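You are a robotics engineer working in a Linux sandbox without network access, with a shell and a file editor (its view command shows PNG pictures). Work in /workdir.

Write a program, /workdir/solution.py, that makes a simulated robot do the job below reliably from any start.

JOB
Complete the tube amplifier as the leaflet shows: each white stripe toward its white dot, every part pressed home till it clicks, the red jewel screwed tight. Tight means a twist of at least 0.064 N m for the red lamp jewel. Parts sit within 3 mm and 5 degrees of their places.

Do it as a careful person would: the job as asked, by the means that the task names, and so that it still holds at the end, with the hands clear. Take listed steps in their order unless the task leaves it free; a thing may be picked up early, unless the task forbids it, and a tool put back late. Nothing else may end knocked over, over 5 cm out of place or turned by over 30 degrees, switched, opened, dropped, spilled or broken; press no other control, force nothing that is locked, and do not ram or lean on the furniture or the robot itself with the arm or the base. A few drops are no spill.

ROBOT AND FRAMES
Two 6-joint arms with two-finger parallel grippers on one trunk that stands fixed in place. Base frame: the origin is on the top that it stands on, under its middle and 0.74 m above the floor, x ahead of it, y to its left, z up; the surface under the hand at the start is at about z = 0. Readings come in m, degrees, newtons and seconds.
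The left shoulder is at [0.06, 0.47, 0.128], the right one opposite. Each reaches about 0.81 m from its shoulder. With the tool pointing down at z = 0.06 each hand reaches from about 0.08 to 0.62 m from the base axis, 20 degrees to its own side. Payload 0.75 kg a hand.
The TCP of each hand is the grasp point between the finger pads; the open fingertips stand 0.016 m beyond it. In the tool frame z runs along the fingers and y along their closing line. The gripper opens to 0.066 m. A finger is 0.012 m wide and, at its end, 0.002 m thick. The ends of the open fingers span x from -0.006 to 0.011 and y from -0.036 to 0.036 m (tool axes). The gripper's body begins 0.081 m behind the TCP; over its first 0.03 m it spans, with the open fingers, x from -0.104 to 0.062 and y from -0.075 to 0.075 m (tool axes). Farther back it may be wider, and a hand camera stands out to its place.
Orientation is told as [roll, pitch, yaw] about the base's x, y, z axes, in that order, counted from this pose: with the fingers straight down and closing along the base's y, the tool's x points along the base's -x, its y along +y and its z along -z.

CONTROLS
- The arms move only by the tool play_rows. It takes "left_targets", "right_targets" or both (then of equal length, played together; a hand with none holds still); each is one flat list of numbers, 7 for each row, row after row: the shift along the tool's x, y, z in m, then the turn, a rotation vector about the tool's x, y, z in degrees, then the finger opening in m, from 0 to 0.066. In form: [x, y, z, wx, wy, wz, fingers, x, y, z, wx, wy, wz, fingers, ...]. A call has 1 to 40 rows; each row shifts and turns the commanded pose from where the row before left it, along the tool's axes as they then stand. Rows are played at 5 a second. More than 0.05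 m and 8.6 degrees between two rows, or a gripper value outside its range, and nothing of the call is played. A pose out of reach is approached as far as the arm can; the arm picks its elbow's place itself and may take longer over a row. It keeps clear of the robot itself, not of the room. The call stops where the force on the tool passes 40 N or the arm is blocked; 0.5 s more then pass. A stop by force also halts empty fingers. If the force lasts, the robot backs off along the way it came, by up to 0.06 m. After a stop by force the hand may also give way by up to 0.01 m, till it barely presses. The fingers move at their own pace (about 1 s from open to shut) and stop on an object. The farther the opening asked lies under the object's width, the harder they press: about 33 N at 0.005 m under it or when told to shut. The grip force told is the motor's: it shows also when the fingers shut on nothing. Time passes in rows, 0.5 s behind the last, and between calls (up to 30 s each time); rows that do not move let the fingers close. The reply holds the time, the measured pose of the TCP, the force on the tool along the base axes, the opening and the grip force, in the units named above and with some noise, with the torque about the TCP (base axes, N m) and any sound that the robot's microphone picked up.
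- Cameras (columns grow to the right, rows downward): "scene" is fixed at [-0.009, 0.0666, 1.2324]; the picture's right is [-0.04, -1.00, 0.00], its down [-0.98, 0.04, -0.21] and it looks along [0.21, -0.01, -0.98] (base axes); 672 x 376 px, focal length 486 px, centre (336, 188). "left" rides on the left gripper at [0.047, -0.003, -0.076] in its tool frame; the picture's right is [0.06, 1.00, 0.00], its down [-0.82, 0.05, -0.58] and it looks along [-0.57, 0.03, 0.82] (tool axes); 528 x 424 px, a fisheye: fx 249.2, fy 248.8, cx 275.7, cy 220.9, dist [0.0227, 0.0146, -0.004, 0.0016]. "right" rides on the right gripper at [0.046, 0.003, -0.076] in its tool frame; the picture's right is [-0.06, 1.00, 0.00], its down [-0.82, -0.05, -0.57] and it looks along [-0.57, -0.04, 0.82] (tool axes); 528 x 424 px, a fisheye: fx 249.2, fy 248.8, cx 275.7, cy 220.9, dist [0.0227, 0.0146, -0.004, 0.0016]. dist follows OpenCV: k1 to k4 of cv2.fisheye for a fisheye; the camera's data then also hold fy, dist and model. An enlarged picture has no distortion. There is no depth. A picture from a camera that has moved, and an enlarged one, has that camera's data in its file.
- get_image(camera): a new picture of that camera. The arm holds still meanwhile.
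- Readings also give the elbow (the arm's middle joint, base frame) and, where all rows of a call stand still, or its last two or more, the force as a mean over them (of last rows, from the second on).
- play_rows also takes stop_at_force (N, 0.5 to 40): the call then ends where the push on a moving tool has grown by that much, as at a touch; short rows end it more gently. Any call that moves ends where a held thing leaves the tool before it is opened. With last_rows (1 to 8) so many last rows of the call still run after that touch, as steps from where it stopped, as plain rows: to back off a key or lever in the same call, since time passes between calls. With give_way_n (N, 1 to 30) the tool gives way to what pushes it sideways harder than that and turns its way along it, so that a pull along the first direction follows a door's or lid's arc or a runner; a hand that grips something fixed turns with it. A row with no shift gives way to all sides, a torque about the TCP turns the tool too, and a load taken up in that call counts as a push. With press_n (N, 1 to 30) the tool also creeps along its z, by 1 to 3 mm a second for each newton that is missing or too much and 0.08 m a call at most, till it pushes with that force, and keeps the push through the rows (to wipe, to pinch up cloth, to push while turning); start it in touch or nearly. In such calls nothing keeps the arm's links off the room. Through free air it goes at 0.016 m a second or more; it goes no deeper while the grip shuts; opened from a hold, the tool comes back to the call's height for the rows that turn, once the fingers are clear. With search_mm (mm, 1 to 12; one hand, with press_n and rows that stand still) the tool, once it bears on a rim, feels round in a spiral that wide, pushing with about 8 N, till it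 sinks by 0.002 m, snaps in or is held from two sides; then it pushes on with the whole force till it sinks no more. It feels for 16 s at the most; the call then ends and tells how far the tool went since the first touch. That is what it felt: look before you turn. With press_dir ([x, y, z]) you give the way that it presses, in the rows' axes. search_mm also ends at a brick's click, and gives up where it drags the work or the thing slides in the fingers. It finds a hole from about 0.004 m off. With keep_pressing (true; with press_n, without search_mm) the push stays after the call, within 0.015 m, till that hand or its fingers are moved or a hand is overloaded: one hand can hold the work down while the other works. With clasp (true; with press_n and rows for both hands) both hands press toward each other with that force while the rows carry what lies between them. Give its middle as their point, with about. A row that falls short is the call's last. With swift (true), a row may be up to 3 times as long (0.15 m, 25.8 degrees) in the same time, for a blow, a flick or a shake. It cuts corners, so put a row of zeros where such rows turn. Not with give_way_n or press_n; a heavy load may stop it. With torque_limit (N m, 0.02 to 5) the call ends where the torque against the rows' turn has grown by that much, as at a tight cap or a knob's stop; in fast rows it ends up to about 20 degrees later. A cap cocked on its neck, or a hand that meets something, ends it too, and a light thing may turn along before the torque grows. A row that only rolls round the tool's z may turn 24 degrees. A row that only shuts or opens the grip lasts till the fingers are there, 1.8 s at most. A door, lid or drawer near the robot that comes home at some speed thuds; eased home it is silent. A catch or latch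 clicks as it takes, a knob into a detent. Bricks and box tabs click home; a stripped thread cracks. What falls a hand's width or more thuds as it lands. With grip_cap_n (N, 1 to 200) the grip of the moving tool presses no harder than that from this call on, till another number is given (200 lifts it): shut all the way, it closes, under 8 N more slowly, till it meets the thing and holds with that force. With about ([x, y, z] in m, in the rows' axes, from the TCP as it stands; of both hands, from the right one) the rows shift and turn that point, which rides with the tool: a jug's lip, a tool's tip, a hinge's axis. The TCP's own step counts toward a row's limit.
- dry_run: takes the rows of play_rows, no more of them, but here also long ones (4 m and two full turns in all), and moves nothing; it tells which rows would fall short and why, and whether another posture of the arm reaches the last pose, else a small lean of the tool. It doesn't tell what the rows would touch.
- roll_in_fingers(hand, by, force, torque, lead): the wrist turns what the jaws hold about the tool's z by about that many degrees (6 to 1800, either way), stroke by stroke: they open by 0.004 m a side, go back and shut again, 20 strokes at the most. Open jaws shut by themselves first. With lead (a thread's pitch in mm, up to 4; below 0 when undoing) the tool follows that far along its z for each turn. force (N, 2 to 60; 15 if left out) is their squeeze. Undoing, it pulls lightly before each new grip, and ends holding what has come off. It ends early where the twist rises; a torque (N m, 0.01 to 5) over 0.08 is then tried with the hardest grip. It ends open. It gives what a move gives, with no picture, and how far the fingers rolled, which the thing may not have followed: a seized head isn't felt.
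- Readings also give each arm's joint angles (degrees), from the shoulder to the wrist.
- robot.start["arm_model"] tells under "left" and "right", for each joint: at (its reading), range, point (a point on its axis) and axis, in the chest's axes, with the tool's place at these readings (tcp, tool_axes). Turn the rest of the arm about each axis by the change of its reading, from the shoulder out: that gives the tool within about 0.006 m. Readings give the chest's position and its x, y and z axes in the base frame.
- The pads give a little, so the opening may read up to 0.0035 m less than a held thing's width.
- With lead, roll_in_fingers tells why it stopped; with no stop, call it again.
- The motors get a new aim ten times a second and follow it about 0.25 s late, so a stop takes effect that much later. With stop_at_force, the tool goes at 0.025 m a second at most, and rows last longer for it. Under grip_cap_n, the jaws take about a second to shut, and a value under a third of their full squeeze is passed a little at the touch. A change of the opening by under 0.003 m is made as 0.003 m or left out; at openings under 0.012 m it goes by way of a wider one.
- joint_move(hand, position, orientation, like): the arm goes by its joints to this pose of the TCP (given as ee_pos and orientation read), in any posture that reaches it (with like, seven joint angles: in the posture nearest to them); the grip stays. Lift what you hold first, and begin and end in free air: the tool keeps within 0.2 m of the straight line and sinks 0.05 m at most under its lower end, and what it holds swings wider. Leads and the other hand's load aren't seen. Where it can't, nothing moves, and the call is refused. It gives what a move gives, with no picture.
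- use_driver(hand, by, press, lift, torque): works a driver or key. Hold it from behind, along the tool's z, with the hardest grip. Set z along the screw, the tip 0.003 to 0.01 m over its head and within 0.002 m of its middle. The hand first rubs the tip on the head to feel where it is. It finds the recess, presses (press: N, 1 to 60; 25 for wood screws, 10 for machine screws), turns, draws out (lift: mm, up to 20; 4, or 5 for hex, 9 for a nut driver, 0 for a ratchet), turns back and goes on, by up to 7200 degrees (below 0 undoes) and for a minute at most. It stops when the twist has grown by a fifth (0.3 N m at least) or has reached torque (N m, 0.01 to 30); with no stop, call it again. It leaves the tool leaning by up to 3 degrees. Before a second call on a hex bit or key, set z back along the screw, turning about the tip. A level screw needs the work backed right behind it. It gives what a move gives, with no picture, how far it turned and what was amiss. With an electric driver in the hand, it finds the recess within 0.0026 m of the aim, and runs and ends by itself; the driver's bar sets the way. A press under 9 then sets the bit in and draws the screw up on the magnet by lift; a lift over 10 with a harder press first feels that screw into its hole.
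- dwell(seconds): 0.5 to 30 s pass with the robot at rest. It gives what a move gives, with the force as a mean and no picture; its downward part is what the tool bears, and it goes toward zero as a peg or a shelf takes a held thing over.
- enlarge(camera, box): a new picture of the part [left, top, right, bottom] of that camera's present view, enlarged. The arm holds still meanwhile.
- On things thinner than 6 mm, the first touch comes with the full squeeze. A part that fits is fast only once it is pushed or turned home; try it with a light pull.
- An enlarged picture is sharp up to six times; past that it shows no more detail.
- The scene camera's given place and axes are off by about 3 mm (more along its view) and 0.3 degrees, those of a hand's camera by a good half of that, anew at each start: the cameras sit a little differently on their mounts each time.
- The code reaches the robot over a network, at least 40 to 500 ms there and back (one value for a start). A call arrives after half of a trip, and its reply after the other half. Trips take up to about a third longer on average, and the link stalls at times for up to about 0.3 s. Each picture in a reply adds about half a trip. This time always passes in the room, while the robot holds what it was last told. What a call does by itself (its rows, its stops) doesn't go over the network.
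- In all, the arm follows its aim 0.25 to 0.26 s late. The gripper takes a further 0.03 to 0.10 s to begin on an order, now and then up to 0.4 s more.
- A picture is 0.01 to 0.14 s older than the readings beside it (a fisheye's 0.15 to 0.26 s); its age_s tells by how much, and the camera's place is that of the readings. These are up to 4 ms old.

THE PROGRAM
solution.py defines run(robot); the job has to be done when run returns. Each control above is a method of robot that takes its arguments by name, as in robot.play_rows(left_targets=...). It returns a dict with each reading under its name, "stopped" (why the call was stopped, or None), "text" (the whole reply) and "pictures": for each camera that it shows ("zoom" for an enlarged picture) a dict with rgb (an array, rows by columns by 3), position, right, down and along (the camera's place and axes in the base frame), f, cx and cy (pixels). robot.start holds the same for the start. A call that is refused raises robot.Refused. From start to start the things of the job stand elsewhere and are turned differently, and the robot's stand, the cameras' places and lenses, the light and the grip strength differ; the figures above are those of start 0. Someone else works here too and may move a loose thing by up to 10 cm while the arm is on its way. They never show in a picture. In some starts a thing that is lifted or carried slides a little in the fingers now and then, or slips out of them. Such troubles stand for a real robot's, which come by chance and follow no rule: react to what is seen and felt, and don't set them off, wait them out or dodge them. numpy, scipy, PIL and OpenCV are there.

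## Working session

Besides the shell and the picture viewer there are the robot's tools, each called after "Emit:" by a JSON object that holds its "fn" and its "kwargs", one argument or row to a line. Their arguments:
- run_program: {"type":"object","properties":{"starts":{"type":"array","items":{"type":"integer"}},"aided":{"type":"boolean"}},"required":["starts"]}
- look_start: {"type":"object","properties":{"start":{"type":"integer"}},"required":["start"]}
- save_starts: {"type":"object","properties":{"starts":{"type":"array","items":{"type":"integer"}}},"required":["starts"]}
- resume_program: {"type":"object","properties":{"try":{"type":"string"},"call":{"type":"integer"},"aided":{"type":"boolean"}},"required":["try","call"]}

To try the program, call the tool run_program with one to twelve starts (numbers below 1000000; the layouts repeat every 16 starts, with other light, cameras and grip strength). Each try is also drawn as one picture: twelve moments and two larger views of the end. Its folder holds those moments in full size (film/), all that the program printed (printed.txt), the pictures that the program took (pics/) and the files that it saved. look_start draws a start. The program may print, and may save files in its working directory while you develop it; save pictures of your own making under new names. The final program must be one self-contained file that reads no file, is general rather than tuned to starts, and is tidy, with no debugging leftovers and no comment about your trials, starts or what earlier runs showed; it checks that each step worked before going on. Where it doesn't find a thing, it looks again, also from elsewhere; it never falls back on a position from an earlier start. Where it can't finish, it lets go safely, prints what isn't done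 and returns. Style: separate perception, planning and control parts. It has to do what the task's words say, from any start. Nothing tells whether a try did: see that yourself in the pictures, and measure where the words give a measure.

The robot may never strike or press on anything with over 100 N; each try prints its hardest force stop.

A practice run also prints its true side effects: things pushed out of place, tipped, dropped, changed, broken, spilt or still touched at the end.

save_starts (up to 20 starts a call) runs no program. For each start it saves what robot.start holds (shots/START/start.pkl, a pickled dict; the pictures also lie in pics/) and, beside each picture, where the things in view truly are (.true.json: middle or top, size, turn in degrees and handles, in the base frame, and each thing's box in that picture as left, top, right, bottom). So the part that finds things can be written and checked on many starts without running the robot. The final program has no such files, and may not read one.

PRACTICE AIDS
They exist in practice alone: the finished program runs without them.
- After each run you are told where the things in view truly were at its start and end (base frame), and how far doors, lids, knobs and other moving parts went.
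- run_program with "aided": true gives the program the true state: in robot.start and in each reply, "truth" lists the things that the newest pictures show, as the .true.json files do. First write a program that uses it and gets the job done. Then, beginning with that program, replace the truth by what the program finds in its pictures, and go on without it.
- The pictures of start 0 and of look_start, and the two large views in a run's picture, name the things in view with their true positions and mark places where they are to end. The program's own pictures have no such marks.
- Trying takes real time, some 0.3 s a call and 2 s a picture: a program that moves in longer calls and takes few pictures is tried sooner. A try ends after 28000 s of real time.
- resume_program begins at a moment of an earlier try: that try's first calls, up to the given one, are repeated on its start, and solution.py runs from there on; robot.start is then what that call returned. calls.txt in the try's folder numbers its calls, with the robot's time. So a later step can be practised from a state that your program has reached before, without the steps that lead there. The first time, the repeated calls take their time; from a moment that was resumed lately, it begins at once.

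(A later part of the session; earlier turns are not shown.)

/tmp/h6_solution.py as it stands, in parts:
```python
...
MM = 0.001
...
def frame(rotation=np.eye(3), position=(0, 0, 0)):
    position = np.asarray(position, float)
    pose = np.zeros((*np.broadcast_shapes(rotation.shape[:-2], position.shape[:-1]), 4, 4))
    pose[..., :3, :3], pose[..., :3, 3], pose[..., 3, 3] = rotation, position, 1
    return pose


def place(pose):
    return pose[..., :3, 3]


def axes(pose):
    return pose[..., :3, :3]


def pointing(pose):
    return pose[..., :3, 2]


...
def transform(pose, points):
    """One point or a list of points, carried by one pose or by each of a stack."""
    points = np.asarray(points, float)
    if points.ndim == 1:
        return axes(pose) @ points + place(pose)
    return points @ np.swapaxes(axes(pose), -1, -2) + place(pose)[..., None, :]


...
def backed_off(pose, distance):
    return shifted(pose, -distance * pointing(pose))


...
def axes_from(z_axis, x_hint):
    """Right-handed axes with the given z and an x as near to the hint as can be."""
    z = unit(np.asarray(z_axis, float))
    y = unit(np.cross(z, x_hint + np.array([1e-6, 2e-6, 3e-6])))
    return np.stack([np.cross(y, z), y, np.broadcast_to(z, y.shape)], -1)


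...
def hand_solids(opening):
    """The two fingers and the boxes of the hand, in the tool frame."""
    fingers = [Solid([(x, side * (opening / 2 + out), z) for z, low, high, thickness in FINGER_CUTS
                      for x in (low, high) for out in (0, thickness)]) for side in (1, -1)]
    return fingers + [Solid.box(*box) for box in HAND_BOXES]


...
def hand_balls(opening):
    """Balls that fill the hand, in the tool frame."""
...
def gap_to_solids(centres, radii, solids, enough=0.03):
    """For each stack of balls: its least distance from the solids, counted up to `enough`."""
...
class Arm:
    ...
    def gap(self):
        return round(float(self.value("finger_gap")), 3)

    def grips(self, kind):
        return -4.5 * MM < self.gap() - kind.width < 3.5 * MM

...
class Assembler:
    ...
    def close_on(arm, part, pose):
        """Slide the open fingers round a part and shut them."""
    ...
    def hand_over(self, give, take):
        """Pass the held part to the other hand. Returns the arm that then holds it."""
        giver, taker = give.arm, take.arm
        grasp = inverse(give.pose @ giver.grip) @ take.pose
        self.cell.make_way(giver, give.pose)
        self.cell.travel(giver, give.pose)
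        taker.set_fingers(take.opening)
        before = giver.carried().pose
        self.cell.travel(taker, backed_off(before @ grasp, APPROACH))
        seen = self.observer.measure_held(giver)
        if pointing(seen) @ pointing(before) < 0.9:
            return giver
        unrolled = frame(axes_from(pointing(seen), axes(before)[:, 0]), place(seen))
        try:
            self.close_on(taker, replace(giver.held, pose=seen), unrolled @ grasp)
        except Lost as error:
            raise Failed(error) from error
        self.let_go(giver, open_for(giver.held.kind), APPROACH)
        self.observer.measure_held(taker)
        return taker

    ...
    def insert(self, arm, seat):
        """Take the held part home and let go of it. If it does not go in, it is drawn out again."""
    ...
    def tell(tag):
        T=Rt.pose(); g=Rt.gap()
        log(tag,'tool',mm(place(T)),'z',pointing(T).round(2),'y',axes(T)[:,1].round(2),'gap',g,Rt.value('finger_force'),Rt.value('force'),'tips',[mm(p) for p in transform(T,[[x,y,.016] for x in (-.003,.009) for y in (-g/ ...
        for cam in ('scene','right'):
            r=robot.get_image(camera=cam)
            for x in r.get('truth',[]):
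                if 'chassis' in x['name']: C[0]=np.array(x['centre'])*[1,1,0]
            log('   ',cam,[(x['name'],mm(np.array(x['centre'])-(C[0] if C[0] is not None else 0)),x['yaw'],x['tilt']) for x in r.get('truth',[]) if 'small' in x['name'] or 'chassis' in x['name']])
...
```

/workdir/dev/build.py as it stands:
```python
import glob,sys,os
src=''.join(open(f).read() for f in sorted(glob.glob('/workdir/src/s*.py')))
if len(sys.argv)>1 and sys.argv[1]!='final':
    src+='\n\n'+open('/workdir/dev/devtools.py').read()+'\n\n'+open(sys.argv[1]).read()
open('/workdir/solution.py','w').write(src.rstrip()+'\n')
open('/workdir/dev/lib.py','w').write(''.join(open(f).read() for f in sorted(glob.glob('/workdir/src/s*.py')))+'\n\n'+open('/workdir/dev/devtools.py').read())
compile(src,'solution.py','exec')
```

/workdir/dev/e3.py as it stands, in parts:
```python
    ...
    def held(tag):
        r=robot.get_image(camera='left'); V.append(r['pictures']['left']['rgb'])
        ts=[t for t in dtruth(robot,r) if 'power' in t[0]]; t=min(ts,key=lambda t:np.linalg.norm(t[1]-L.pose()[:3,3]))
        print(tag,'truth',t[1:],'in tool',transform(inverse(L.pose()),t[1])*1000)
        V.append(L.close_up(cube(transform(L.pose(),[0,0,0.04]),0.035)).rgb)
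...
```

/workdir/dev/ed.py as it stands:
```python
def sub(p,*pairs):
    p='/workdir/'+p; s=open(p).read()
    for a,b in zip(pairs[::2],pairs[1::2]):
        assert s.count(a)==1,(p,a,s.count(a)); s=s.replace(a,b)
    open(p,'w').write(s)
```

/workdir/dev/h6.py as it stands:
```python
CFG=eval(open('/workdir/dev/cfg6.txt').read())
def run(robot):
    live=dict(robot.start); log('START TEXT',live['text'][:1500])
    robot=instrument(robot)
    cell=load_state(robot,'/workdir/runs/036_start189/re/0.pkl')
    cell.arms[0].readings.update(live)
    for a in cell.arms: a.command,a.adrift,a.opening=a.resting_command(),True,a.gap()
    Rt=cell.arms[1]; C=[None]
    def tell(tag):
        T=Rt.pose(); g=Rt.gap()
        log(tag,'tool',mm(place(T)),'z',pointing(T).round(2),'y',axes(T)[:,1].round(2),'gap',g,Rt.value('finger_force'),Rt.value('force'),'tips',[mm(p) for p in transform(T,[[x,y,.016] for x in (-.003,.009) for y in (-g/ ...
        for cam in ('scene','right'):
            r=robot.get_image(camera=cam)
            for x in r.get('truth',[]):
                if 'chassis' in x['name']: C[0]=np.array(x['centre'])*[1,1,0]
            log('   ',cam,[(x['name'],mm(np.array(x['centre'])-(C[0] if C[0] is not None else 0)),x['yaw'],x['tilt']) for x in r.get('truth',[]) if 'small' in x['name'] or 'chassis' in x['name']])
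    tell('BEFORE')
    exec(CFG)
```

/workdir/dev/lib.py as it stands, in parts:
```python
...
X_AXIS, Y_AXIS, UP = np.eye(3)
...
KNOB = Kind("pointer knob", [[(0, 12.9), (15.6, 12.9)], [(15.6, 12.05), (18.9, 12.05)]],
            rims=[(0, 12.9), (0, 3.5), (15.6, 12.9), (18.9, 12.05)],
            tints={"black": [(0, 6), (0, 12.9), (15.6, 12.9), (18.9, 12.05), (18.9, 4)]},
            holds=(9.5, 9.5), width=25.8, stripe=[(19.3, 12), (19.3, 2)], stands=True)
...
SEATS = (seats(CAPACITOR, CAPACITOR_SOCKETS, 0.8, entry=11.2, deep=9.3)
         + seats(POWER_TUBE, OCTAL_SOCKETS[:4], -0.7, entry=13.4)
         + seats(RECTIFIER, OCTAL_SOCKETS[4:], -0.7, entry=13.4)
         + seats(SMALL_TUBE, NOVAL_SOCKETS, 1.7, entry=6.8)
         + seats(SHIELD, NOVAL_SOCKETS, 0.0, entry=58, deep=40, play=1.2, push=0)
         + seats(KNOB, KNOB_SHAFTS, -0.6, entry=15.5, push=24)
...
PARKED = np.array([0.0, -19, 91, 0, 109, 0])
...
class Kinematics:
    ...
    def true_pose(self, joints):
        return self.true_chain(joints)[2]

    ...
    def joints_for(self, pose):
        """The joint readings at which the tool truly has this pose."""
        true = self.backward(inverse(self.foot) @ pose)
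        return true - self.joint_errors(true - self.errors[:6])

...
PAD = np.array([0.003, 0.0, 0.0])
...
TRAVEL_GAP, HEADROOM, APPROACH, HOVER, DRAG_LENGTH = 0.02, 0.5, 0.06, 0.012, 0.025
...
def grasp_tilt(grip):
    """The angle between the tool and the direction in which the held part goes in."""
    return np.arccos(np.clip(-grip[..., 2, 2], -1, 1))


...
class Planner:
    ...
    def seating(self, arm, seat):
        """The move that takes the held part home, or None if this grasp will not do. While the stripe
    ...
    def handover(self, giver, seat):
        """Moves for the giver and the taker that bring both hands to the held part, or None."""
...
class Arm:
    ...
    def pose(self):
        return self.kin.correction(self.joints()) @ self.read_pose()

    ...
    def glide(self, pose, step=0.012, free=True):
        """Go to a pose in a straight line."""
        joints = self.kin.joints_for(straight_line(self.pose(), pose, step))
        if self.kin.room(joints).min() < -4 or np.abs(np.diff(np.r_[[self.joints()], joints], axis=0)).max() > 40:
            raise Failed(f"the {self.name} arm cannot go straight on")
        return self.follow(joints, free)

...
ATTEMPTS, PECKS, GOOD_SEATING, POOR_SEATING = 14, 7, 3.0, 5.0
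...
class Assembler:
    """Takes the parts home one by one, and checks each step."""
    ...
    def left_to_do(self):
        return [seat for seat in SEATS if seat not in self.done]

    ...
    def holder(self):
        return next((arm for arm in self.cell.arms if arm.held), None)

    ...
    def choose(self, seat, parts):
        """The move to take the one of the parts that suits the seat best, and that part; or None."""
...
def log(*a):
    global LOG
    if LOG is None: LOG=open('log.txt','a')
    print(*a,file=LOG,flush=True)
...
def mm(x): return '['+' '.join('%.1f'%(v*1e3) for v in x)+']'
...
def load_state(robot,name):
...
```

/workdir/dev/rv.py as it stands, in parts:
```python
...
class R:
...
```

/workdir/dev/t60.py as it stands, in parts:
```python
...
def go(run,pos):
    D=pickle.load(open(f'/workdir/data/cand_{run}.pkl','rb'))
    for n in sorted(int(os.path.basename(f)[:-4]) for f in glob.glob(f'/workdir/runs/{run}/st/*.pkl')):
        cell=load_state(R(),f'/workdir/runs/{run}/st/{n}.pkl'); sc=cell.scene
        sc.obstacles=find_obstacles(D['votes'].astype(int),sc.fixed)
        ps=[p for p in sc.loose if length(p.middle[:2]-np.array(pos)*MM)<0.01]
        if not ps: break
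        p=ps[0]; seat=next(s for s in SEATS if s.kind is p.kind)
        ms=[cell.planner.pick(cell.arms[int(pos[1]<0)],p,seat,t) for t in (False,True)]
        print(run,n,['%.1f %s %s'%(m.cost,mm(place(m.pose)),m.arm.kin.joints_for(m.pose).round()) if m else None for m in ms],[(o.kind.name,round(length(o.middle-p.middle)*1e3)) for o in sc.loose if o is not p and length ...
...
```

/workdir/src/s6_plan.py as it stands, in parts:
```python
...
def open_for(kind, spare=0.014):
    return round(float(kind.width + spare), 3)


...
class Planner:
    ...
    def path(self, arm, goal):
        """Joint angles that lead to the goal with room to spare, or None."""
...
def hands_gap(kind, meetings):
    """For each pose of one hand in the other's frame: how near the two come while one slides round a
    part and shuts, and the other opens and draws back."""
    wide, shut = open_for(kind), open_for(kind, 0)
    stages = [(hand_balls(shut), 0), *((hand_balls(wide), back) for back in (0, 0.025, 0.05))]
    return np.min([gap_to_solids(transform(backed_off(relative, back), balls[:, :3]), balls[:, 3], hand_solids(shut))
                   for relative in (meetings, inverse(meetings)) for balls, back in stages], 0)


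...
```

```bash
cd /workdir && python3 - <<'EOF'
import sys; sys.path.insert(0,'dev')
from ed import sub
sub('src/s6_plan.py','''    part and shuts, and the other opens and draws back."""
    wide, shut = open_for(kind), open_for(kind, 0)
    stages = [(hand_balls(shut), 0), *((hand_balls(wide), back) for back in (0, 0.025, 0.05))]
    return np.min([gap_to_solids(transform(backed_off(relative, back), balls[:, :3]), balls[:, 3], hand_solids(shut))
                   for relative in (meetings, inverse(meetings)) for balls, back in stages], 0)
''','''    part and shuts, and the other opens and draws back. On a short part the fingers have to interlock."""
    wide, narrow = hand_balls(open_for(kind)), hand_balls(open_for(kind, 0.004 * kind.short))
    solids, stages = hand_solids(open_for(kind, 0)), [(narrow, 0), (wide, 0), (wide, 0.025), (wide, 0.05)]
    return np.min([gap_to_solids(transform(backed_off(relative, back), balls[:, :3]), balls[:, 3], solids)
                   for relative in (meetings, inverse(meetings)) for balls, back in stages], 0)
''')
sub('src/s9_steps.py','''        unrolled = frame(axes_from(pointing(seen), axes(before)[:, 0]), place(seen))
        try:
            self.close_on(taker, replace(giver.held, pose=seen), unrolled @ grasp)
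''','''        pose = frame(axes_from(pointing(seen), axes(before)[:, 0]), place(seen)) @ grasp
        meeting = giver.grip @ inverse(seen) @ pose
        if pointing(seen) @ pointing(before) < 0.9 or hands_gap(giver.held.kind, meeting[None])[0] < 1 * MM:
            return giver
        try:
            self.close_on(taker, replace(giver.held, pose=seen), pose)
''','''        if pointing(seen) @ pointing(before) < 0.9:
            return giver
''','')
sub('src/s7_arm.py','-4.5 * MM < self.gap() - kind.width < 3.5 * MM','-4.5 * MM < self.gap() - kind.width < 1.8 * MM')
EOF
cp solution.py /tmp/h6_solution.py; python3 dev/build.py final; cp /tmp/h6_solution.py solution.py
cat dev/fake.py; cat dev/rv.py | head -30; grep -n "def as_seen_in" -A14 src/s5_parts.py; grep -h -A6 "^STROKE" runs/027_*/log.txt | grep -o "gap [0-9.]*/[1-9][0-9]*" | cut -d' ' -f2 | cut -d/ -f1 | sort -n | uniq -c | tail -8
```

```text
from data import *
import lib
KK={k.name:k for k in KIT}
class FakeRobot:
    class Refused(Exception): pass
    def __init__(s,start): s.start=pickle.load(open(f'/workdir/shots/{start}/start.pkl','rb')); s.t=0; s.calls=0; s.state=dict(s.start)
    def bind(s,cell):
        s.arms={a.name:a for a in cell.arms}; s.cmd={a.name:a.command for a in cell.arms}
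    def reply(s,n,gap=None):
        a=s.arms[n]; c=a.kin.backward(s.cmd[n]); q=c.copy()
        for _ in range(4): q=c+COMPLIANCE*a.kin.gravity_torques(q)
        old=a.joints(); q=np.clip(old,q-FRICTION_LAG,q+FRICTION_LAG)
        T=a.kin.forward(q); s.calls+=1
        r={n+'_ee_pos':place(T),n+'_orientation':Rotation.from_matrix(axes(T)@TOOL_DOWN).as_euler('xyz',degrees=True),n+'_joint angles':np.insert(q,2,0),'stopped':None,'text':'heard: snap'}
        if gap is not None: r[n+'_finger_gap']=gap if gap>0 else s.width-0.001; r[n+'_finger_force']=0 if gap>0 else 33
        return r
    def play_rows(s,**k):
        n='left' if 'left_targets' in k else 'right'; R=np.reshape(k[n+'_targets'],(-1,7)); assert len(R)<=40
        for r in R:
            assert length(r[:3])<=0.05 and length(r[3:6])<=8.6,r
            s.cmd[n]=s.cmd[n]@frame(rot(rad(r[3:6])),r[:3])
        s.t+=0.2*len(R)+0.8
        return s.reply(n,R[-1,6])
    def joint_move(s,hand,position,orientation,like):
        s.cmd[hand]=frame(Rotation.from_euler('xyz',orientation,degrees=True).as_matrix()@TOOL_DOWN,position); return s.reply(hand)
class FakeObserver(Observer):
    rng=np.random.default_rng(1)
    def confirm(s,arm,part):
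        if part.kind is KNOB and pointing(part.pose)[2]>0.5: s.stripe(part,arm)
        return True
    def stripe(s,part,arm):
        if part.kind.stripe is None or part.roll_known: return
        if s.rng.random()<0.5 or part.kind is KNOB: part.roll_to(part.pose@frame(rot_z(s.rng.uniform(0,6.28)))); part.roll_known=True
    def measure_held(s,arm,helper=None,clarity=0):
        part=arm.carried(); s.stripe(part,arm); arm.hold(part)
    def measure_at_rest(s,part,arms): return 1
def fake_cell(start):
    robot=FakeRobot(start); cell=Cell(robot); robot.bind(cell)
    cal=pickle.load(open(f'/workdir/dev/kin/{start}.pkl','rb'))
    for a in cell.arms:
        e,sg,m=cal[a.name]; a.kin.mount=m; a.kin._set_errors(e)
    cell.scene.fixed+=stand_solids([a.kin for a in cell.arms])
    cell.scene.obstacles=find_obstacles(np.load(f'/workdir/data/votes{start}.npy'),cell.scene.fixed)
    parts=[Part(KK[n],p,sc) for n,p,sc in pickle.load(open(f'/workdir/data/found{start}.pkl','rb'))]
    known=cell.scene.solids(tight=True)
    cell.scene.loose=best_parts([p for p in parts if not p.runs_into(known)],KIT,0.33)
    for p in cell.scene.loose:
        p.pose=come_to_rest(p,[])
        if p.kind is KNOB and pointing(p.pose)[2]>0.5: FakeObserver(cell).stripe(p,None)
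    for a in cell.arms: cell.park(a)
    return robot,cell
def why(cell,arm,q):
    out=[]
    names={id(TABLE):'table'}; names.update({id(s):'chassis' for s in CHASSIS}); names.update({id(s):'fit' for s in FITTINGS+BOARD})
    S=[(names.get(id(s),'fixed%s'%np.round(s.high,2)),s) for s in cell.scene.fixed+cell.scene.obstacles]+[(p.kind.name,s) for p in cell.scene.loose+cell.scene.seated for s in p.solids()]+[('other%d'%i,s) for i,s in enumerate(cell.other(arm).solids())]
    for n,s in S:
        g=gap_to_solids(transform(arm.kin.true_pose(q[None]),arm.balls()[:,:3]),arm.balls()[:,3],[s])[0]; g2=arm_gaps(arm.kin,q[None],arm.balls(),[s])[0]
        if g2<0.02 and g2<arm_gaps(arm.kin,q[None],arm.balls(),[])[0]: out.append('%s %.0f/%.0f'%(n,g*1e3,g2*1e3))
    return 'q%s p%s self %.0f %s'%(q.round(),place(arm.kin.true_pose(q)).round(3),1e3*arm_gaps(arm.kin,q[None],arm.balls(),[])[0],out)
_path=Planner.path
def path(self,arm,goal):
    r=_path(self,arm,goal)
    if r is None and os.environ.get('V'):
        cell=type('C',(),dict(scene=self.scene,other=staticmethod(self.other)))
        print('NOPATH',arm.name,'from',why(cell,arm,arm.joints()),'\n   to',why(cell,arm,goal))
    return r
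Planner.path=path
if __name__=='__main__':
  for start in map(int,sys.argv[1:]):
    robot,cell=fake_cell(start); A=Assembler(cell,FakeObserver(cell)); log=[]
    def wrapm(name,f):
        o=getattr(A,name)
        def g(*a): r=o(*a); log.append(f(r,*a)); return r
        setattr(A,name,g)
    wrapm('choose',lambda r,*a:'%s%.1f'%(r[0].arm.name[0].upper(),r[0].cost))
    wrapm('hand_over',lambda r,*a:'h%.1f'%a[0].cost)
    wrapm('put_down',lambda r,*a:'put')
    wrapm('line_up',lambda r,arm,seat:'s%.1f'%cell.planner.seating(arm,seat).cost)
    A.press=lambda arm:True
    def screw(arm,seat):
        A.lower(arm,seat,seat.pose@inverse(arm.grip)); cell.scene.seated.append(A.let_go(arm,0.03,0.045))
    A.screw_on=screw
    t=time.time()
    for seat in SEATS:
        robot.width=seat.kind.width; log.append('|'+seat.kind.name.split()[-1][:3])
        for k in range(3):
            try:
                arm = next((arm for arm in cell.arms if arm.held), None) or A.take(seat,0)
                A.insert(A.regrasp_for(arm, seat), seat); break
            except Failed as e: log.append('FAIL(%s)'%e)
        for a in cell.arms: a.held=None
    print(start,'cpu %.0f t %.0f calls %d'%(time.time()-t,robot.t,robot.calls),' '.join(log),flush=True)
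from data import *
from PIL import Image
import os,re
class R:
    Refused=Exception; start=None
def first_state(run):
    return min(int(os.path.basename(f)[:-4]) for f in glob.glob(f'/workdir/runs/{run}/st/*.pkl'))
def pic(run,n,name):
    d=json.load(open(f'/workdir/runs/{run}/pics/{n:03d}_{name}.json')); d['rgb']=np.array(Image.open(f'/workdir/runs/{run}/pics/{n:03d}_{name}.png').convert('RGB')); return d
def view_of(arm,p):
    rp=picture_pose(p); q=arm.kin.backward(rp@inverse(arm.kin.mount))
    return View(p,arm.kin.camera_pose(q,rp))
def run_survey(run):
    n0=first_state(run); cell=load_state(R(),f'/workdir/runs/{run}/st/{n0}.pkl')
    names={int(m[1]):m[2] for f in os.listdir(f'/workdir/runs/{run}/pics') if (m:=re.match(r'(\d+)_(\w+)\.png',f))}
    Z=[];F=[]; order=sorted(names); count=int(re.search(r'LISTED cpu \d+ views (\d+)',open(f'/workdir/runs/{run}/log.txt').read())[1])
    for i,n in enumerate(order):
        if len(Z)<count and names[n]=='zoom':
            k=i
            while names[order[k]]=='zoom': k+=1
            arm=cell.arms[names[order[k]]=='right']; Z.append(view_of(arm,pic(run,n,'zoom')))
            if k==i+1: F.append((view_of(arm,pic(run,order[k],arm.name)),view_of(arm,pic(run,order[k+1],arm.name))))
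    return cell,Z,F
RUNS=[os.path.basename(r) for r in sorted(glob.glob('/workdir/runs/02[4-9]_start*')+glob.glob('/workdir/runs/03*_start*')) if glob.glob(r+'/st/*.pkl') and os.path.exists(r+'/pics/007_left.png') or glob.glob(r+'/st/2[5-9]?.pkl')]
115:def as_seen_in(view, kind, pose):
116-    """The pose fitted to one view alone, so that the error of its camera's place drops out."""
117-    spread = max(view.slack, 0.7 * MM)
118-    return fit_part(kind, pose, [view.taken_as_exact()], 2 * spread, doubt(np.eye(3), [0.7] * 3, [spread / MM] * 3))
119-
120-
121-def edge_score(kind, pose, views):
122-    """The share of the part's edges that the pictures bear out. Its sides or its ends alone will not do."""
123-    offsets = np.linspace(-0.6, 0.6, 9) * MM
124-    profiles = [edge_profiles(kind, as_seen_in(view, kind, pose) if view.slack else pose, [view], offsets)
125-                for view in views]
126-    if not any(profiles):
127-        return 0.0
128-    normals, strength = [np.concatenate(x) for x in zip(*filter(None, profiles))][1:3]
129-    matches, at_ends = strength.max(1), np.abs(normals @ pointing(pose)) > 0.5
     19 19.6
      1 19.7
     27 19.8
     39 19.9
     29 20.0
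     10 20.1
     12 20.2
     16 20.3
```

```bash
cd /workdir/dev && cat > t75.py <<'EOF'
from rv import *
import lib,time
new_gap=lib.hands_gap
def old_gap(kind,meetings):
    balls=hand_balls(open_for(kind))
    return np.min([gap_to_solids(transform(backed_off(r,b),balls[:,:3]),balls[:,3],hand_solids(open_for(kind,0))) for r in (meetings,inverse(meetings)) for b in (0,.025,.05)],0)
def put(arm,pose):
    q=arm.kin.joints_for(pose); arm.pose=lambda:pose; arm.joints=lambda:q
def desc(arm):
    G=inverse(arm.grip); return '%s(h%.0f t%.0f)'%(arm.name[0],1e3*transform(G,PAD+UP*.007)[2],np.degrees(grasp_tilt(G)))
for run in sys.argv[1:]:
    for n in sorted(int(os.path.basename(f)[:-4]) for f in glob.glob(f'/workdir/runs/{run}/st/*.pkl')):
        cell=load_state(R(),f'/workdir/runs/{run}/st/{n}.pkl'); A=Assembler(cell,None); A.done={SEATS[i] for i in lib.DONE}; P=cell.planner
        seat=A.left_to_do()[0]
        if A.holder() or seat in cell.scene.seated or seat.kind in (KNOB,): continue
        ch=A.choose(seat,[p for p in cell.scene.loose if p.kind is seat.kind])
        if not ch: continue
        move,part=ch; cell.scene.loose.remove(part); out=[]
        for name,fn in (('old',old_gap),('new',new_gap)):
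            lib.hands_gap=fn; rng=np.random.default_rng(n); arm=move.arm
            for a in cell.arms: a.held=None; put(a,a.kin.true_pose(PARKED))
            put(arm,backed_off(move.pose,APPROACH)); arm.held=part; arm.grip=inverse(move.pose)@part.pose; s=[desc(arm)]
            for _ in range(6):
                m=P.seating(arm,seat)
                if m and m.cost<GOOD_SEATING: s.append('seat%.1f'%m.cost); break
                ms=P.handover(arm,seat)
                if m and m.cost<(ms[0].cost if ms else POOR_SEATING): s.append('seat%.1f'%m.cost); break
                if not ms: s.append('PUT'); break
                g,t=ms; grasp=inverse(g.pose@arm.grip)@t.pose; put(arm,g.pose)
                if _==0: arm.grip=frame(position=rng.normal(0,1,3)*[1,0,1]*MM)@arm.grip
                gap=new_gap(seat.kind,(arm.grip@grasp)[None])[0]; s.append('H%.1f/%.0fmm'%(g.cost,gap*1e3))
                if name=='new' and gap<1*MM: s.append('REDO'); continue
                put(t.arm,g.pose@arm.grip@grasp); t.arm.held=part; t.arm.grip=inverse(grasp); arm.held=None; put(arm,backed_off(g.pose,APPROACH)); arm=t.arm; s.append(desc(arm))
            out.append(' '.join(s))
            if len(s)==2: break
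        print(run[-3:],seat.name[-14:],' || '.join(out),flush=True)
EOF
export OMP_NUM_THREADS=1 OPENBLAS_NUM_THREADS=1; nohup python3 t75.py 027_start151 027_start153 027_start155 027_start156 027_start158 $(cd ../runs; ls -d 026_* ) > /tmp/t75.out 2>&1 &
sleep 60; cat /tmp/t75.out; tail -5 /workdir/solution.py
```

```text
151 ue capacitor 1 l(h54 t90) H3.9/8mm r(h21 t120) H1.4/11mm l(h50 t0) seat0.0 || l(h54 t90) H3.8/9mm r(h20 t105) H1.3/13mm l(h50 t0) seat0.0
151 ue capacitor 2 l(h54 t90) H3.5/13mm r(h20 t105) H1.3/13mm l(h50 t0) seat0.0 || l(h54 t90) H3.6/13mm r(h20 t105) H1.1/13mm l(h50 t0) seat0.0
151 k power tube 1 l(h72 t0) seat0.0
151 k power tube 2 l(h76 t105) H5.7/8mm r(h43 t105) H1.7/12mm l(h72 t0) seat0.0 || l(h76 t105) H5.0/9mm r(h42 t90) H1.8/10mm l(h72 t0) seat0.0
151 k power tube 3 l(h76 t90) H3.9/10mm r(h43 t105) H1.3/12mm l(h72 t0) seat0.0 || l(h76 t90) H4.1/11mm r(h43 t105) H1.6/12mm l(h72 t0) seat0.0
151 k power tube 4 l(h76 t90) H4.2/10mm r(h43 t105) H1.7/12mm l(h72 t0) seat0.0 || l(h76 t90) H4.0/10mm r(h43 t105) H1.9/11mm l(h72 t0) seat0.0
151 rown rectifier l(h54 t90) H4.3/11mm r(h84 t8) seat0.3 || l(h54 t90) H4.4/10mm r(h84 t8) seat0.3
151 small tube 1 r(h19 t90) H4.2/3mm l(h38 t0) seat0.0 || r(h19 t90) H4.1/3mm l(h38 t0) seat0.0
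151 small tube 2 r(h19 t90) H4.1/3mm l(h38 t0) seat0.0 || r(h19 t90) H4.0/3mm l(h38 t0) seat0.0
151 small tube 3 l(h9 t120) PUT
151 tube shield 1 r(h46 t0) PUT
151 tube shield 2 r(h18 t90) H1.7/7mm l(h46 t0) seat0.0 || r(h18 t90) H1.7/8mm l(h46 t0) seat0.0
151 tube shield 2 r(h18 t90) H1.7/7mm l(h46 t0) seat0.0 || r(h18 t90) H1.7/8mm l(h46 t0) seat0.0
151 tube shield 3 r(h29 t90) H2.9/5mm l(h46 t8) seat0.3 || r(h29 t90) H3.1/5mm l(h46 t8) seat0.3
151 red jewel r(h12 t0) seat0.6
153 ue capacitor 1 l(h28 t90) H3.2/7mm r(h50 t16) seat1.0 || l(h28 t90) H3.4/7mm r(h50 t16) seat1.0
153 ue capacitor 2 l(h28 t90) H2.0/8mm r(h50 t8) seat0.3 || l(h28 t90) H2.3/8mm r(h50 t8) seat0.3
153 k power tube 1 l(h72 t0) seat0.0
153 k power tube 2 l(h76 t90) H3.9/8mm r(h43 t105) H1.2/12mm l(h72 t0) seat0.0 || l(h76 t90) H3.8/8mm r(h43 t105) H1.4/11mm l(h72 t0) seat0.0
153 k power tube 3 l(h50 t120) H2.5/7mm r(h72 t16) seat1.0 || l(h50 t120) H3.2/7mm r(h72 t16) seat1.0
153 k power tube 4 l(h50 t90) H2.6/7mm r(h72 t0) seat0.0 || l(h50 t90) H2.6/7mm r(h72 t0) seat0.0
153 rown rectifier l(h54 t90) H1.8/10mm r(h84 t0) seat0.0 || l(h54 t90) H1.8/11mm r(h84 t0) seat0.0
153 small tube 1 r(h19 t90) H4.2/3mm l(h38 t0) seat0.0 || r(h19 t90) H4.3/3mm l(h38 t0) seat0.0
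153 small tube 2 r(h19 t90) H3.9/3mm l(h38 t0) seat0.0 || r(h19 t90) H4.0/3mm l(h38 t0) seat0.0
153 small tube 3 r(h8 t135) H1.7/11mm l(h38 t0) seat0.0 || r(h8 t135) H2.0/11mm l(h38 t0) seat0.0
153 tube shield 1 r(h46 t0) PUT
153 tube shield 2 r(h18 t90) H1.7/9mm l(h46 t0) seat0.0 || r(h18 t90) H1.7/8mm l(h46 t0) seat0.0
153 tube shield 3 r(h18 t60) PUT
153 red jewel l(h12 t24) PUT
155 ue capacitor 1 l(h28 t90) H3.2/6mm r(h50 t16) seat1.0 || l(h28 t90) H3.3/7mm r(h50 t16) seat1.0
155 ue capacitor 2 l(h28 t120) H1.7/10mm r(h50 t8) seat0.3 || l(h28 t120) H2.0/10mm r(h50 t8) seat0.3
155 k power tube 1 l(h72 t0) seat0.0
155 k power tube 2 l(h76 t90) H3.9/9mm r(h43 t105) H1.6/12mm l(h72 t0) seat0.0 || l(h76 t90) H4.0/9mm r(h43 t105) H1.7/12mm l(h72 t0) seat0.0
155 k power tube 3 l(h76 t90) H4.4/8mm r(h43 t105) H1.8/12mm l(h72 t0) seat0.0 || l(h76 t90) H4.1/8mm r(h43 t105) H1.7/12mm l(h72 t0) seat0.0
155 k power tube 4 l(h52 t75) H3.0/4mm r(h72 t0) seat0.0 || l(h52 t75) H3.0/4mm r(h72 t0) seat0.0
155 rown rectifier l(h43 t135) H1.9/19mm r(h84 t0) seat0.0 || l(h43 t135) H2.0/19mm r(h84 t0) seat0.0
155 small tube 1 r(h19 t105) H3.6/4mm l(h38 t0) seat0.0 || r(h19 t105) H3.6/4mm l(h38 t0) seat0.0
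155 small tube 2 r(h19 t105) H3.6/4mm l(h38 t0) seat0.0 || r(h19 t105) H3.5/4mm l(h38 t0) seat0.0
155 small tube 3 r(h22 t60) PUT
155 tube shield 1 r(h18 t90) H1.6/9mm l(h46 t0) seat0.0 || r(h18 t90) H1.6/8mm l(h46 t0) seat0.0
155 tube shield 2 r(h46 t0) PUT
155 tube shield 3 r(h18 t90) H1.6/7mm l(h46 t0) seat0.0 || r(h18 t90) H1.7/7mm l(h46 t0) seat0.0
155 red jewel r(h12 t0) seat0.8
156 ue capacitor 1 r(h28 t120) H1.9/9mm l(h50 t8) seat0.3 || r(h28 t120) H1.8/9mm l(h50 t8) seat0.3
156 ue capacitor 2 l(h28 t90) H2.2/8mm r(h50 t8) seat0.3 || l(h28 t90) H2.3/8mm r(h50 t8) seat0.3
156 k power tube 1 l(h72 t0) seat0.0
156 k power tube 2 l(h76 t90) H3.7/11mm r(h43 t105) H1.1/12mm l(h72 t0) seat0.0 || l(h76 t90) H3.6/9mm r(h43 t105) H1.2/12mm l(h72 t0) seat0.0
            for x in r.get('truth',[]):
                if 'chassis' in x['name']: C[0]=np.array(x['centre'])*[1,1,0]
            log('   ',cam,[(x['name'],mm(np.array(x['centre'])-(C[0] if C[0] is not None else 0)),x['yaw'],x['tilt']) for x in r.get('truth',[]) if 'small' in x['name'] or 'chassis' in x['name']])
    tell('BEFORE')
    exec(CFG)
```

```bash
cd /workdir && grep -v "^    #" runs/027_start151/log.txt | awk '/FILL.*small tube 3/{p=1} /FILL.*tube shield 1/{p=0} p' | cut -c1-170 | grep -v "LEAN\|POISE\|SINK"; sleep 200; grep -c . /tmp/t75.out; grep "PUT\|REDO" /tmp/t75.out | grep -v "t0) PUT$"
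```

```text
FILL@972 t1272 9 small tube 3 attempt 1
TAKE@972 t1272 
  confirm@977 small tube r=True score [0.67] moved [0.3 -0.3 -0.0] turn [0.0 -0.0 0.6] at [166.9 -126.0 10.0] axis [-32.0 -47.5] roll -34.0 known 0 stripes ['156:0.02'] c
CLOSE_ON@977 t1282 left tilt 120 at [162.8 -127.0 18.9] q[38. 61. 35. 29. 70. 80.]
LIFT@985 t1292 
REGRASP_FOR@988 t1295 
PUT_DOWN@988 t1295 
TAKE@993 t1311 
  confirm@998 small tube r=True score [0.61] moved [-0.9 -0.2 -0.3] turn [-0.3 -9.0 -0.3] at [-214.4 -166.4 17.1] axis [-1.4 -56.7] roll -18.0 known 0 stripes ['157:0.06'
CLOSE_ON@998 t1321 right tilt 105 at [-215.2 -181.9 20.9] q[82. 26. 95. -6. 67. -1.]
LIFT@1002 t1326 
HAND_OVER@1005 t1329 cost 3.7
  measure_held@1011 small tube r=ok score [0.54 0.58] moved [-1.0 1.7 -2.7] turn [6.7 4.3 1.8] grip [10.7 -0.5 10.6] axis [56.8 -0.4] known 0 stripes ['170:0.06', '0:0.00
CLOSE_ON@1011 t1342 left tilt 0 at [-211.3 45.9 144.5] q[ 99. -25. 148. -73.  44.  -2.]
  measure_held@1023 small tube r=ok score [0.54 0.51] moved [0.3 0.4 0.3] turn [-0.1 -0.1 0.0] grip [5.3 -0.1 15.3] axis [-0.2 -0.1] known 0 stripes ['0:0.00', '-166:0.03
LINE_UP@1023 t1356 
  measure_held@1032 small tube r=ok score [0.57 0.54] moved [0.6 -0.1 -0.4] turn [0.2 0.0 7.7] grip [5.3 0.4 15.6] axis [-0.4 -0.1] known 2 stripes ['0:0.00', '0:1.59'] c
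FEEL_IN@1032 t1381 tilt 0.4 q[ 54.   8. 101.  -2.  74. -37.]
PRESS@1042 t1392 
CHECK@1047 t1397 
  measure_at_rest@1050 small tube r=0.666 score [0.61 0.6 ] moved [-0.0 -0.5 -3.0] turn [-0.1 0.1 1.7] at [-68.5 40.2 58.1] axis [-0.1 0.0] roll 1.8 known 2 stripes ['0:0
180
151 small tube 3 l(h9 t120) PUT
153 tube shield 3 r(h18 t60) PUT
153 red jewel l(h12 t24) PUT
155 small tube 3 r(h22 t60) PUT
158 k power tube 3 l(h76 t120) PUT
158 k power tube 3 l(h76 t120) PUT
139 k power tube 3 l(h50 t90) PUT
139 rown rectifier l(h51 t45) PUT
139 rown rectifier l(h51 t45) PUT
141 red jewel r(h12 t16) PUT
144 k power tube 4 l(h67 t105) H6.7/4mm r(h42 t90) H1.5/8mm l(h72 t0) seat0.0 || l(h67 t105) PUT
144 red jewel r(h9 t105) PUT
144 red jewel r(h8 t135) H5.0/1mm l(h12 t0) seat0.5 || r(h8 t135) PUT
```

Emit:
{"fn": "resume_program", "kwargs": {
  "try": "036_start189",
  "call": 901,
  "aided": true
}}

```text
start 189: the program ran to its end; ended at 1379 s after 15 calls; force stops 0; side effects: amp preamp3 on the floor; picture: runs/038_start189/film.png
truly, at the start (base frame, m): amplifier chassis middle [0.347, 0.08, 0.069], turned -90.0 degrees; small tube middle [0.256, -0.178, 0.019], turned -49.0 degrees; small tube middle [0.435, -0.316, 0.019], turned 84.0 degrees; small tube middle [0.201, -0.38, 0.01], turned 172.0 degrees; blue capacitor middle [0.277, 0.324, 0.025], turned 176.0 degrees; blue capacitor middle [0.449, 0.45, 0.025], turned -19.0 degrees; brown rectifier tube middle [0.388, 0.414, 0.026], turned 39.0 degrees; black power tube middle [0.335, 0.325, 0.058], turned -113.0 degrees; black power tube middle [0.214, 0.546, 0.015], turned 167.0 degrees; black power tube middle [0.491, 0.291, 0.021], turned -53.0 degrees; black power tube middle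 [0.487, 0.392, 0.021], turned 66.0 degrees; tube shield middle [0.173, -0.219, 0.018], turned 63.0 degrees; tube shield middle [0.3, -0.235, 0.04], turned -78.0 degrees; tube shield middle [0.259, -0.311, 0.022], turned -17.0 degrees; pointer knob middle [0.128, -0.106, 0.01], turned -123.0 degrees; pointer knob middle [0.418, -0.229, 0.019], turned 23.0 degrees
truly, at the end (base frame, m): amplifier chassis middle [0.347, 0.08, 0.069], turned -90.0 degrees; small tube middle [0.256, -0.178, 0.019], turned -49.0 degrees; small tube middle [0.278, 0.228, 0.087], turned -90.0 degrees; blue capacitor middle [0.417, 0.014, 0.092], turned 139.0 degrees; blue capacitor middle [0.417, 0.068, 0.092], turned -169.0 degrees; brown rectifier tube middle [0.343, -0.057, 0.111], turned -91.0 degrees; black power tube middle [0.343, 0.222, 0.104], turned -89.0 degrees; black power tube middle [0.343, 0.024, 0.104], turned -89.0 degrees; black power tube middle [0.343, 0.09, 0.104], turned -90.0 degrees; black power tube middle [0.343, 0.156, 0.104], turned -89.0 degrees; tube shield middle [0.173, -0.219, 0.018], turned 63.0 degrees; tube shield middle [0.3, -0.235, 0.04], turned -78.0 degrees; tube shield middle [0.259, -0.311, 0.022], turned -17.0 degrees; pointer knob middle [0.128, -0.106, 0.01], turned -123.0 degrees; pointer knob middle [0.418, -0.229, 0.019], turned 23.0 degrees; red lamp jewel middle [0.411, -0.136, 0.02], turned -39.0 degrees
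```

```bash
cd /workdir; grep -v "^left_\|^chest\|^left j" runs/038_start189/log.txt | cut -c1-420; ls runs/038_start189/pics
```

```text
START TEXT t: 1365.2
right_ee_pos: [0.2132, -0.3862, 0.0214]
right_orientation: [-8.1, 0.8, -8.8]
right_force: [0.6, 1.0, 1.9]
right_ft_torque: [-0.04, 0.01, 0.03]
right_finger_gap: 0.037
right_finger_force: 0.1
right_joint angles: [34.7, -14.0, 0.0, 149.6, -6.8, 50.8, 47.9]
right_elbow: [0.0479, -0.4779, 0.434]
right joints allow a turn about the tool's z of: [120.0, -220.0]
BEFORE tool [-135.1 -459.6 21.2] z [-0.02 -0.12 -0.99] y [ 0.14  0.98 -0.12] gap 0.037 0.1 [0.6, 1.0, 1.9] tips ['[-135.0 -480.1 7.5]', '[-130.0 -443.7 3.1]', '[-146.9 -478.4 7.5]', '[-141.9 -442.0 3.2]']
    scene [('amplifier chassis', '[0.0 0.0 69.0]', -90.0, 0), ('small tube', '[-91.0 -258.0 19.0]', -49.0, 90), ('small tube', '[-69.0 148.0 87.0]', -90.0, 0), ('small tube', '[-115.0 -658.0 10.0]', 101.0, 90)]
    right [('amplifier chassis', '[0.0 0.0 69.0]', -90.0, 0), ('small tube', '[-91.0 -258.0 19.0]', -49.0, 90), ('small tube', '[-69.0 148.0 87.0]', -90.0, 0), ('small tube', '[-110.0 -681.0 10.0]', -79.0, 91)]
t: 1367.6
right_ee_pos: [0.2121, -0.3863, 0.0207]
right_orientation: [-8.0, 1.0, -8.9]
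right_force: [-0.9, 0.7, 1.5]
right_mean force: [-0.4, 0.21, 0.95]
right_ft_torque: [0.03, -0.05, 0.04]
right_finger_gap: 0.0
right_finger_force: 25.8
right_joint angles: [34.7, -14.0, 0.0, 149.8, -6.6, 50.7, 47.9]
right_elbow: [0.0479, -0.4779, 0.434]
right joints allow a turn about the tool's z of: [120.0, -220.0]
heard: thud, thud, thud
    #4 t1368.9 r dwel p[-136.2 -459.8 20.4] F[0.2, -0.1, -0.2] T[0.03, -0.07, 0.01] gap 0.0/25 
SHUT tool [-136.2 -459.8 20.4] z [-0.02 -0.12 -0.99] y [ 0.14  0.98 -0.12] gap 0.0 25.4 [0.2, -0.1, -0.2] tips ['[-133.6 -462.1 4.5]', '[-133.6 -462.1 4.5]', '[-145.5 -460.4 4.5]', '[-145.5 -460.4 4.5]']
    scene [('amplifier chassis', '[0.0 0.0 69.0]', -90.0, 0), ('small tube', '[-91.0 -258.0 19.0]', -49.0, 90), ('small tube', '[-69.0 148.0 87.0]', -90.0, 0), ('small tube', '[-84.0 -503.0 -730.0]', 53.0, 90)]
    right [('amplifier chassis', '[0.0 0.0 69.0]', -90.0, 0), ('small tube', '[-91.0 -258.0 19.0]', -49.0, 90), ('small tube', '[-69.0 148.0 87.0]', -90.0, 0)]
    #7 t1371.3 r dwel p[-136.4 -460.0 20.3] F[-1.2, -0.3, 1.8] T[-0.03, -0.03, 0.04] gap 0.0/26 
LATER tool [-136.4 -460.0 20.3] z [-0.02 -0.12 -0.99] y [ 0.14  0.98 -0.12] gap 0.0 26.1 [-1.2, -0.3, 1.8] tips ['[-133.8 -462.3 4.4]', '[-133.8 -462.3 4.4]', '[-145.7 -460.6 4.4]', '[-145.7 -460.6 4.4]']
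    scene [('amplifier chassis', '[0.0 0.0 69.0]', -90.0, 0), ('small tube', '[-91.0 -258.0 19.0]', -49.0, 90), ('small tube', '[-69.0 148.0 87.0]', -90.0, 0)]
    right [('amplifier chassis', '[0.0 0.0 69.0]', -90.0, 0), ('small tube', '[-91.0 -258.0 19.0]', -49.0, 90), ('small tube', '[-69.0 148.0 87.0]', -90.0, 0)]
t: 1373.7
right_ee_pos: [0.2116, -0.3866, 0.0203]
right_orientation: [-8.0, 1.2, -9.2]
right_force: [0.4, 0.8, 0.9]
right_mean force: [0.17, 0.77, 0.74]
right_ft_torque: [-0.04, 0.0, 0.01]
right_finger_gap: 0.037
right_finger_force: 0.0
right_joint angles: [34.5, -14.0, 0.0, 149.8, -6.4, 50.7, 47.9]
right_elbow: [0.0479, -0.4779, 0.434]
right joints allow a turn about the tool's z of: [120.0, -220.0]
OPEN tool [-136.7 -460.1 20.1] z [-0.03 -0.11 -0.99] y [ 0.14  0.98 -0.12] gap 0.037 0.0 [0.4, 0.8, 0.9] tips ['[-136.8 -480.5 6.3]', '[-131.5 -444.1 2.0]', '[-148.7 -478.7 6.4]', '[-143.4 -442.4 2.1]']
    scene [('amplifier chassis', '[0.0 0.0 69.0]', -90.0, 0), ('small tube', '[-91.0 -258.0 19.0]', -49.0, 90), ('small tube', '[-69.0 148.0 87.0]', -90.0, 0)]
    right [('amplifier chassis', '[0.0 0.0 69.0]', -90.0, 0), ('small tube', '[-91.0 -258.0 19.0]', -49.0, 90), ('small tube', '[-69.0 148.0 87.0]', -90.0, 0)]
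    #13 t1378.2 r dwel p[-136.5 -460.5 19.9] F[-1.6, 1.1, 1.7] T[-0.03, 0.01, -0.02] gap 37.0/0 
LATER tool [-136.5 -460.5 19.9] z [-0.03 -0.11 -0.99] y [ 0.14  0.98 -0.12] gap 0.037 0.1 [-1.6, 1.1, 1.7] tips ['[-136.6 -480.9 6.1]', '[-131.3 -444.5 1.8]', '[-148.5 -479.1 6.2]', '[-143.2 -442.8 1.9]']
    scene [('amplifier chassis', '[0.0 0.0 69.0]', -90.0, 0), ('small tube', '[-91.0 -258.0 19.0]', -49.0, 90), ('small tube', '[-69.0 148.0 87.0]', -90.0, 0)]
    right [('amplifier chassis', '[0.0 0.0 69.0]', -90.0, 0), ('small tube', '[-91.0 -258.0 19.0]', -49.0, 90), ('small tube', '[-69.0 148.0 87.0]', -90.0, 0)]
962_scene.json
962_scene.png
963_right.json
963_right.png
966_scene.json
966_scene.png
967_right.json
967_right.png
969_scene.json
969_scene.png
970_right.json
970_right.png
972_scene.json
972_scene.png
973_right.json
973_right.png
975_scene.json
975_scene.png
976_right.json
976_right.png
```

```bash
cd /workdir && cat > dev/cfg6.txt <<'EOF'
'''
tell('AGAIN')
T=Rt.pose()
goal=frame(axes(T),np.array([-135.1,-459.6,21.2])*MM)
log('to go',mm(place(inverse(T)@goal)))
Rt.glide(backed_off(goal,0.003),0.008,free=False)
tell('DOWN')
tell('AGAIN')
'''
EOF
grep -c . /tmp/t75.out; grep "||.*\(PUT\|REDO\)" /tmp/t75.out
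```

```text
180
144 k power tube 4 l(h67 t105) H6.7/4mm r(h42 t90) H1.5/8mm l(h72 t0) seat0.0 || l(h67 t105) PUT
144 red jewel r(h8 t135) H5.0/1mm l(h12 t0) seat0.5 || r(h8 t135) PUT
```

Emit:
{"fn": "resume_program", "kwargs": {
  "try": "036_start189",
  "call": 899,
  "aided": true
}}

```text
start 189: the program ran to its end; ended at 1367 s after 9 calls; force stops 0; side effects: none; picture: runs/039_start189/film.png
truly, at the start (base frame, m): amplifier chassis middle [0.347, 0.08, 0.069], turned -90.0 degrees; small tube middle [0.256, -0.178, 0.019], turned -49.0 degrees; small tube middle [0.435, -0.316, 0.019], turned 84.0 degrees; small tube middle [0.201, -0.38, 0.01], turned 172.0 degrees; blue capacitor middle [0.277, 0.324, 0.025], turned 176.0 degrees; blue capacitor middle [0.449, 0.45, 0.025], turned -19.0 degrees; brown rectifier tube middle [0.388, 0.414, 0.026], turned 39.0 degrees; black power tube middle [0.335, 0.325, 0.058], turned -113.0 degrees; black power tube middle [0.214, 0.546, 0.015], turned 167.0 degrees; black power tube middle [0.491, 0.291, 0.021], turned -53.0 degrees; black power tube middle [0.487, 0.392, 0.021], turned 66.0 degrees; tube shield middle [0.173, -0.219, 0.018], turned 63.0 degrees; tube shield middle [0.3, -0.235, 0.04], turned -78.0 degrees; tube shield middle [0.259, -0.311, 0.022], turned -17.0 degrees; pointer knob middle [0.128, -0.106, 0.01], turned -123.0 degrees; pointer knob middle [0.418, -0.229, 0.019], turned 23.0 degrees
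truly, at the end (base frame, m): amplifier chassis middle [0.347, 0.08, 0.069], turned -90.0 degrees; small tube middle [0.256, -0.178, 0.019], turned -49.0 degrees; small tube middle [0.278, 0.228, 0.087], turned -90.0 degrees; small tube middle [0.2, -0.429, 0.01], turned -98.0 degrees; blue capacitor middle [0.417, 0.014, 0.092], turned 139.0 degrees; blue capacitor middle [0.417, 0.068, 0.092], turned -169.0 degrees; brown rectifier tube middle [0.343, -0.057, 0.111], turned -91.0 degrees; black power tube middle [0.343, 0.222, 0.104], turned -89.0 degrees; black power tube middle [0.343, 0.024, 0.104], turned -89.0 degrees; black power tube middle [0.343, 0.09, 0.104], turned -90.0 degrees; black power tube middle [0.343, 0.156, 0.104], turned -89.0 degrees; tube shield middle [0.173, -0.219, 0.018], turned 63.0 degrees; tube shield middle [0.3, -0.235, 0.04], turned -78.0 degrees; tube shield middle [0.259, -0.311, 0.022], turned -17.0 degrees; pointer knob middle [0.128, -0.106, 0.01], turned -123.0 degrees; pointer knob middle [0.418, -0.229, 0.019], turned 23.0 degrees
```

```bash
cd /workdir; grep -v "^left_\|^chest\|^left j" runs/039_start189/log.txt | cut -c1-420 | sed "s/('amplifier chassis[^)]*), //; s/('small tube', '\[-91[^)]*), //; s/('small tube', '\[-69[^)]*), //"; ls runs/039_start189/pics | grep png | paste -s
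```

```text
START TEXT t: 1362.4
right_ee_pos: [0.2149, -0.3819, 0.0568]
right_orientation: [-7.6, 0.5, -8.9]
right_force: [-1.7, 0.0, 0.4]
right_ft_torque: [0.0, 0.03, -0.04]
right_finger_gap: 0.037
right_finger_force: 0.1
right_joint angles: [35.3, -19.9, 0.0, 145.7, -5.8, 60.0, 47.3]
right_elbow: [0.0219, -0.4969, 0.43]
right joints allow a turn about the tool's z of: [120.0, -220.0]
BEFORE tool [-133.4 -455.3 57.1] z [-0.01 -0.11 -0.99] y [ 0.14  0.98 -0.11] gap 0.037 0.1 [-1.7, 0.0, 0.4] tips ['[-133.2 -475.7 43.2]', '[-128.1 -439.3 39.2]', '[-145.1 -474.0 43.2]', '[-140.0 -437.6 39.2]']
    scene [('small tube', '[-150.0 -490.0 10.0]', -75.0, 90)]
    right [('small tube', '[-150.0 -490.0 10.0]', -75.0, 90)]
AGAIN tool [-133.4 -455.3 57.1] z [-0.01 -0.11 -0.99] y [ 0.14  0.98 -0.11] gap 0.037 0.1 [-1.7, 0.0, 0.4] tips ['[-133.2 -475.7 43.2]', '[-128.1 -439.3 39.2]', '[-145.1 -474.0 43.2]', '[-140.0 -437.6 39.2]']
    scene [('small tube', '[-150.0 -490.0 10.0]', -75.0, 90)]
    right [('small tube', '[-150.0 -490.0 10.0]', -75.0, 90)]
to go [1.2 -0.6 36.2]
    #5 t1365.8 r play5 p[-131.8 -458.6 24.1] F[-0.5, 0.9, 2.0] T[-0.01, 0.03, -0.05] gap 37.0/0 
DOWN tool [-131.8 -458.6 24.1] z [-0.01 -0.11 -0.99] y [ 0.15  0.98 -0.11] gap 0.037 0.1 [-0.5, 0.9, 2.0] tips ['[-131.7 -479.1 10.3]', '[-126.3 -442.7 6.1]', '[-143.6 -477.3 10.2]', '[-138.2 -441.0 6.0]']
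    scene [('small tube', '[-146.0 -503.0 10.0]', -98.0, 90)]
    right [('small tube', '[-147.0 -509.0 10.0]', -98.0, 90)]
AGAIN tool [-131.8 -458.6 24.1] z [-0.01 -0.11 -0.99] y [ 0.15  0.98 -0.11] gap 0.037 0.1 [-0.5, 0.9, 2.0] tips ['[-131.7 -479.1 10.3]', '[-126.3 -442.7 6.1]', '[-143.6 -477.3 10.2]', '[-138.2 -441.0 6.0]']
    scene [('small tube', '[-147.0 -509.0 10.0]', -98.0, 90)]
    right [('small tube', '[-147.0 -509.0 10.0]', -98.0, 90)]
960_scene.png	961_right.png	962_scene.png	963_right.png	965_scene.png	966_right.png	967_scene.png	968_right.png
```

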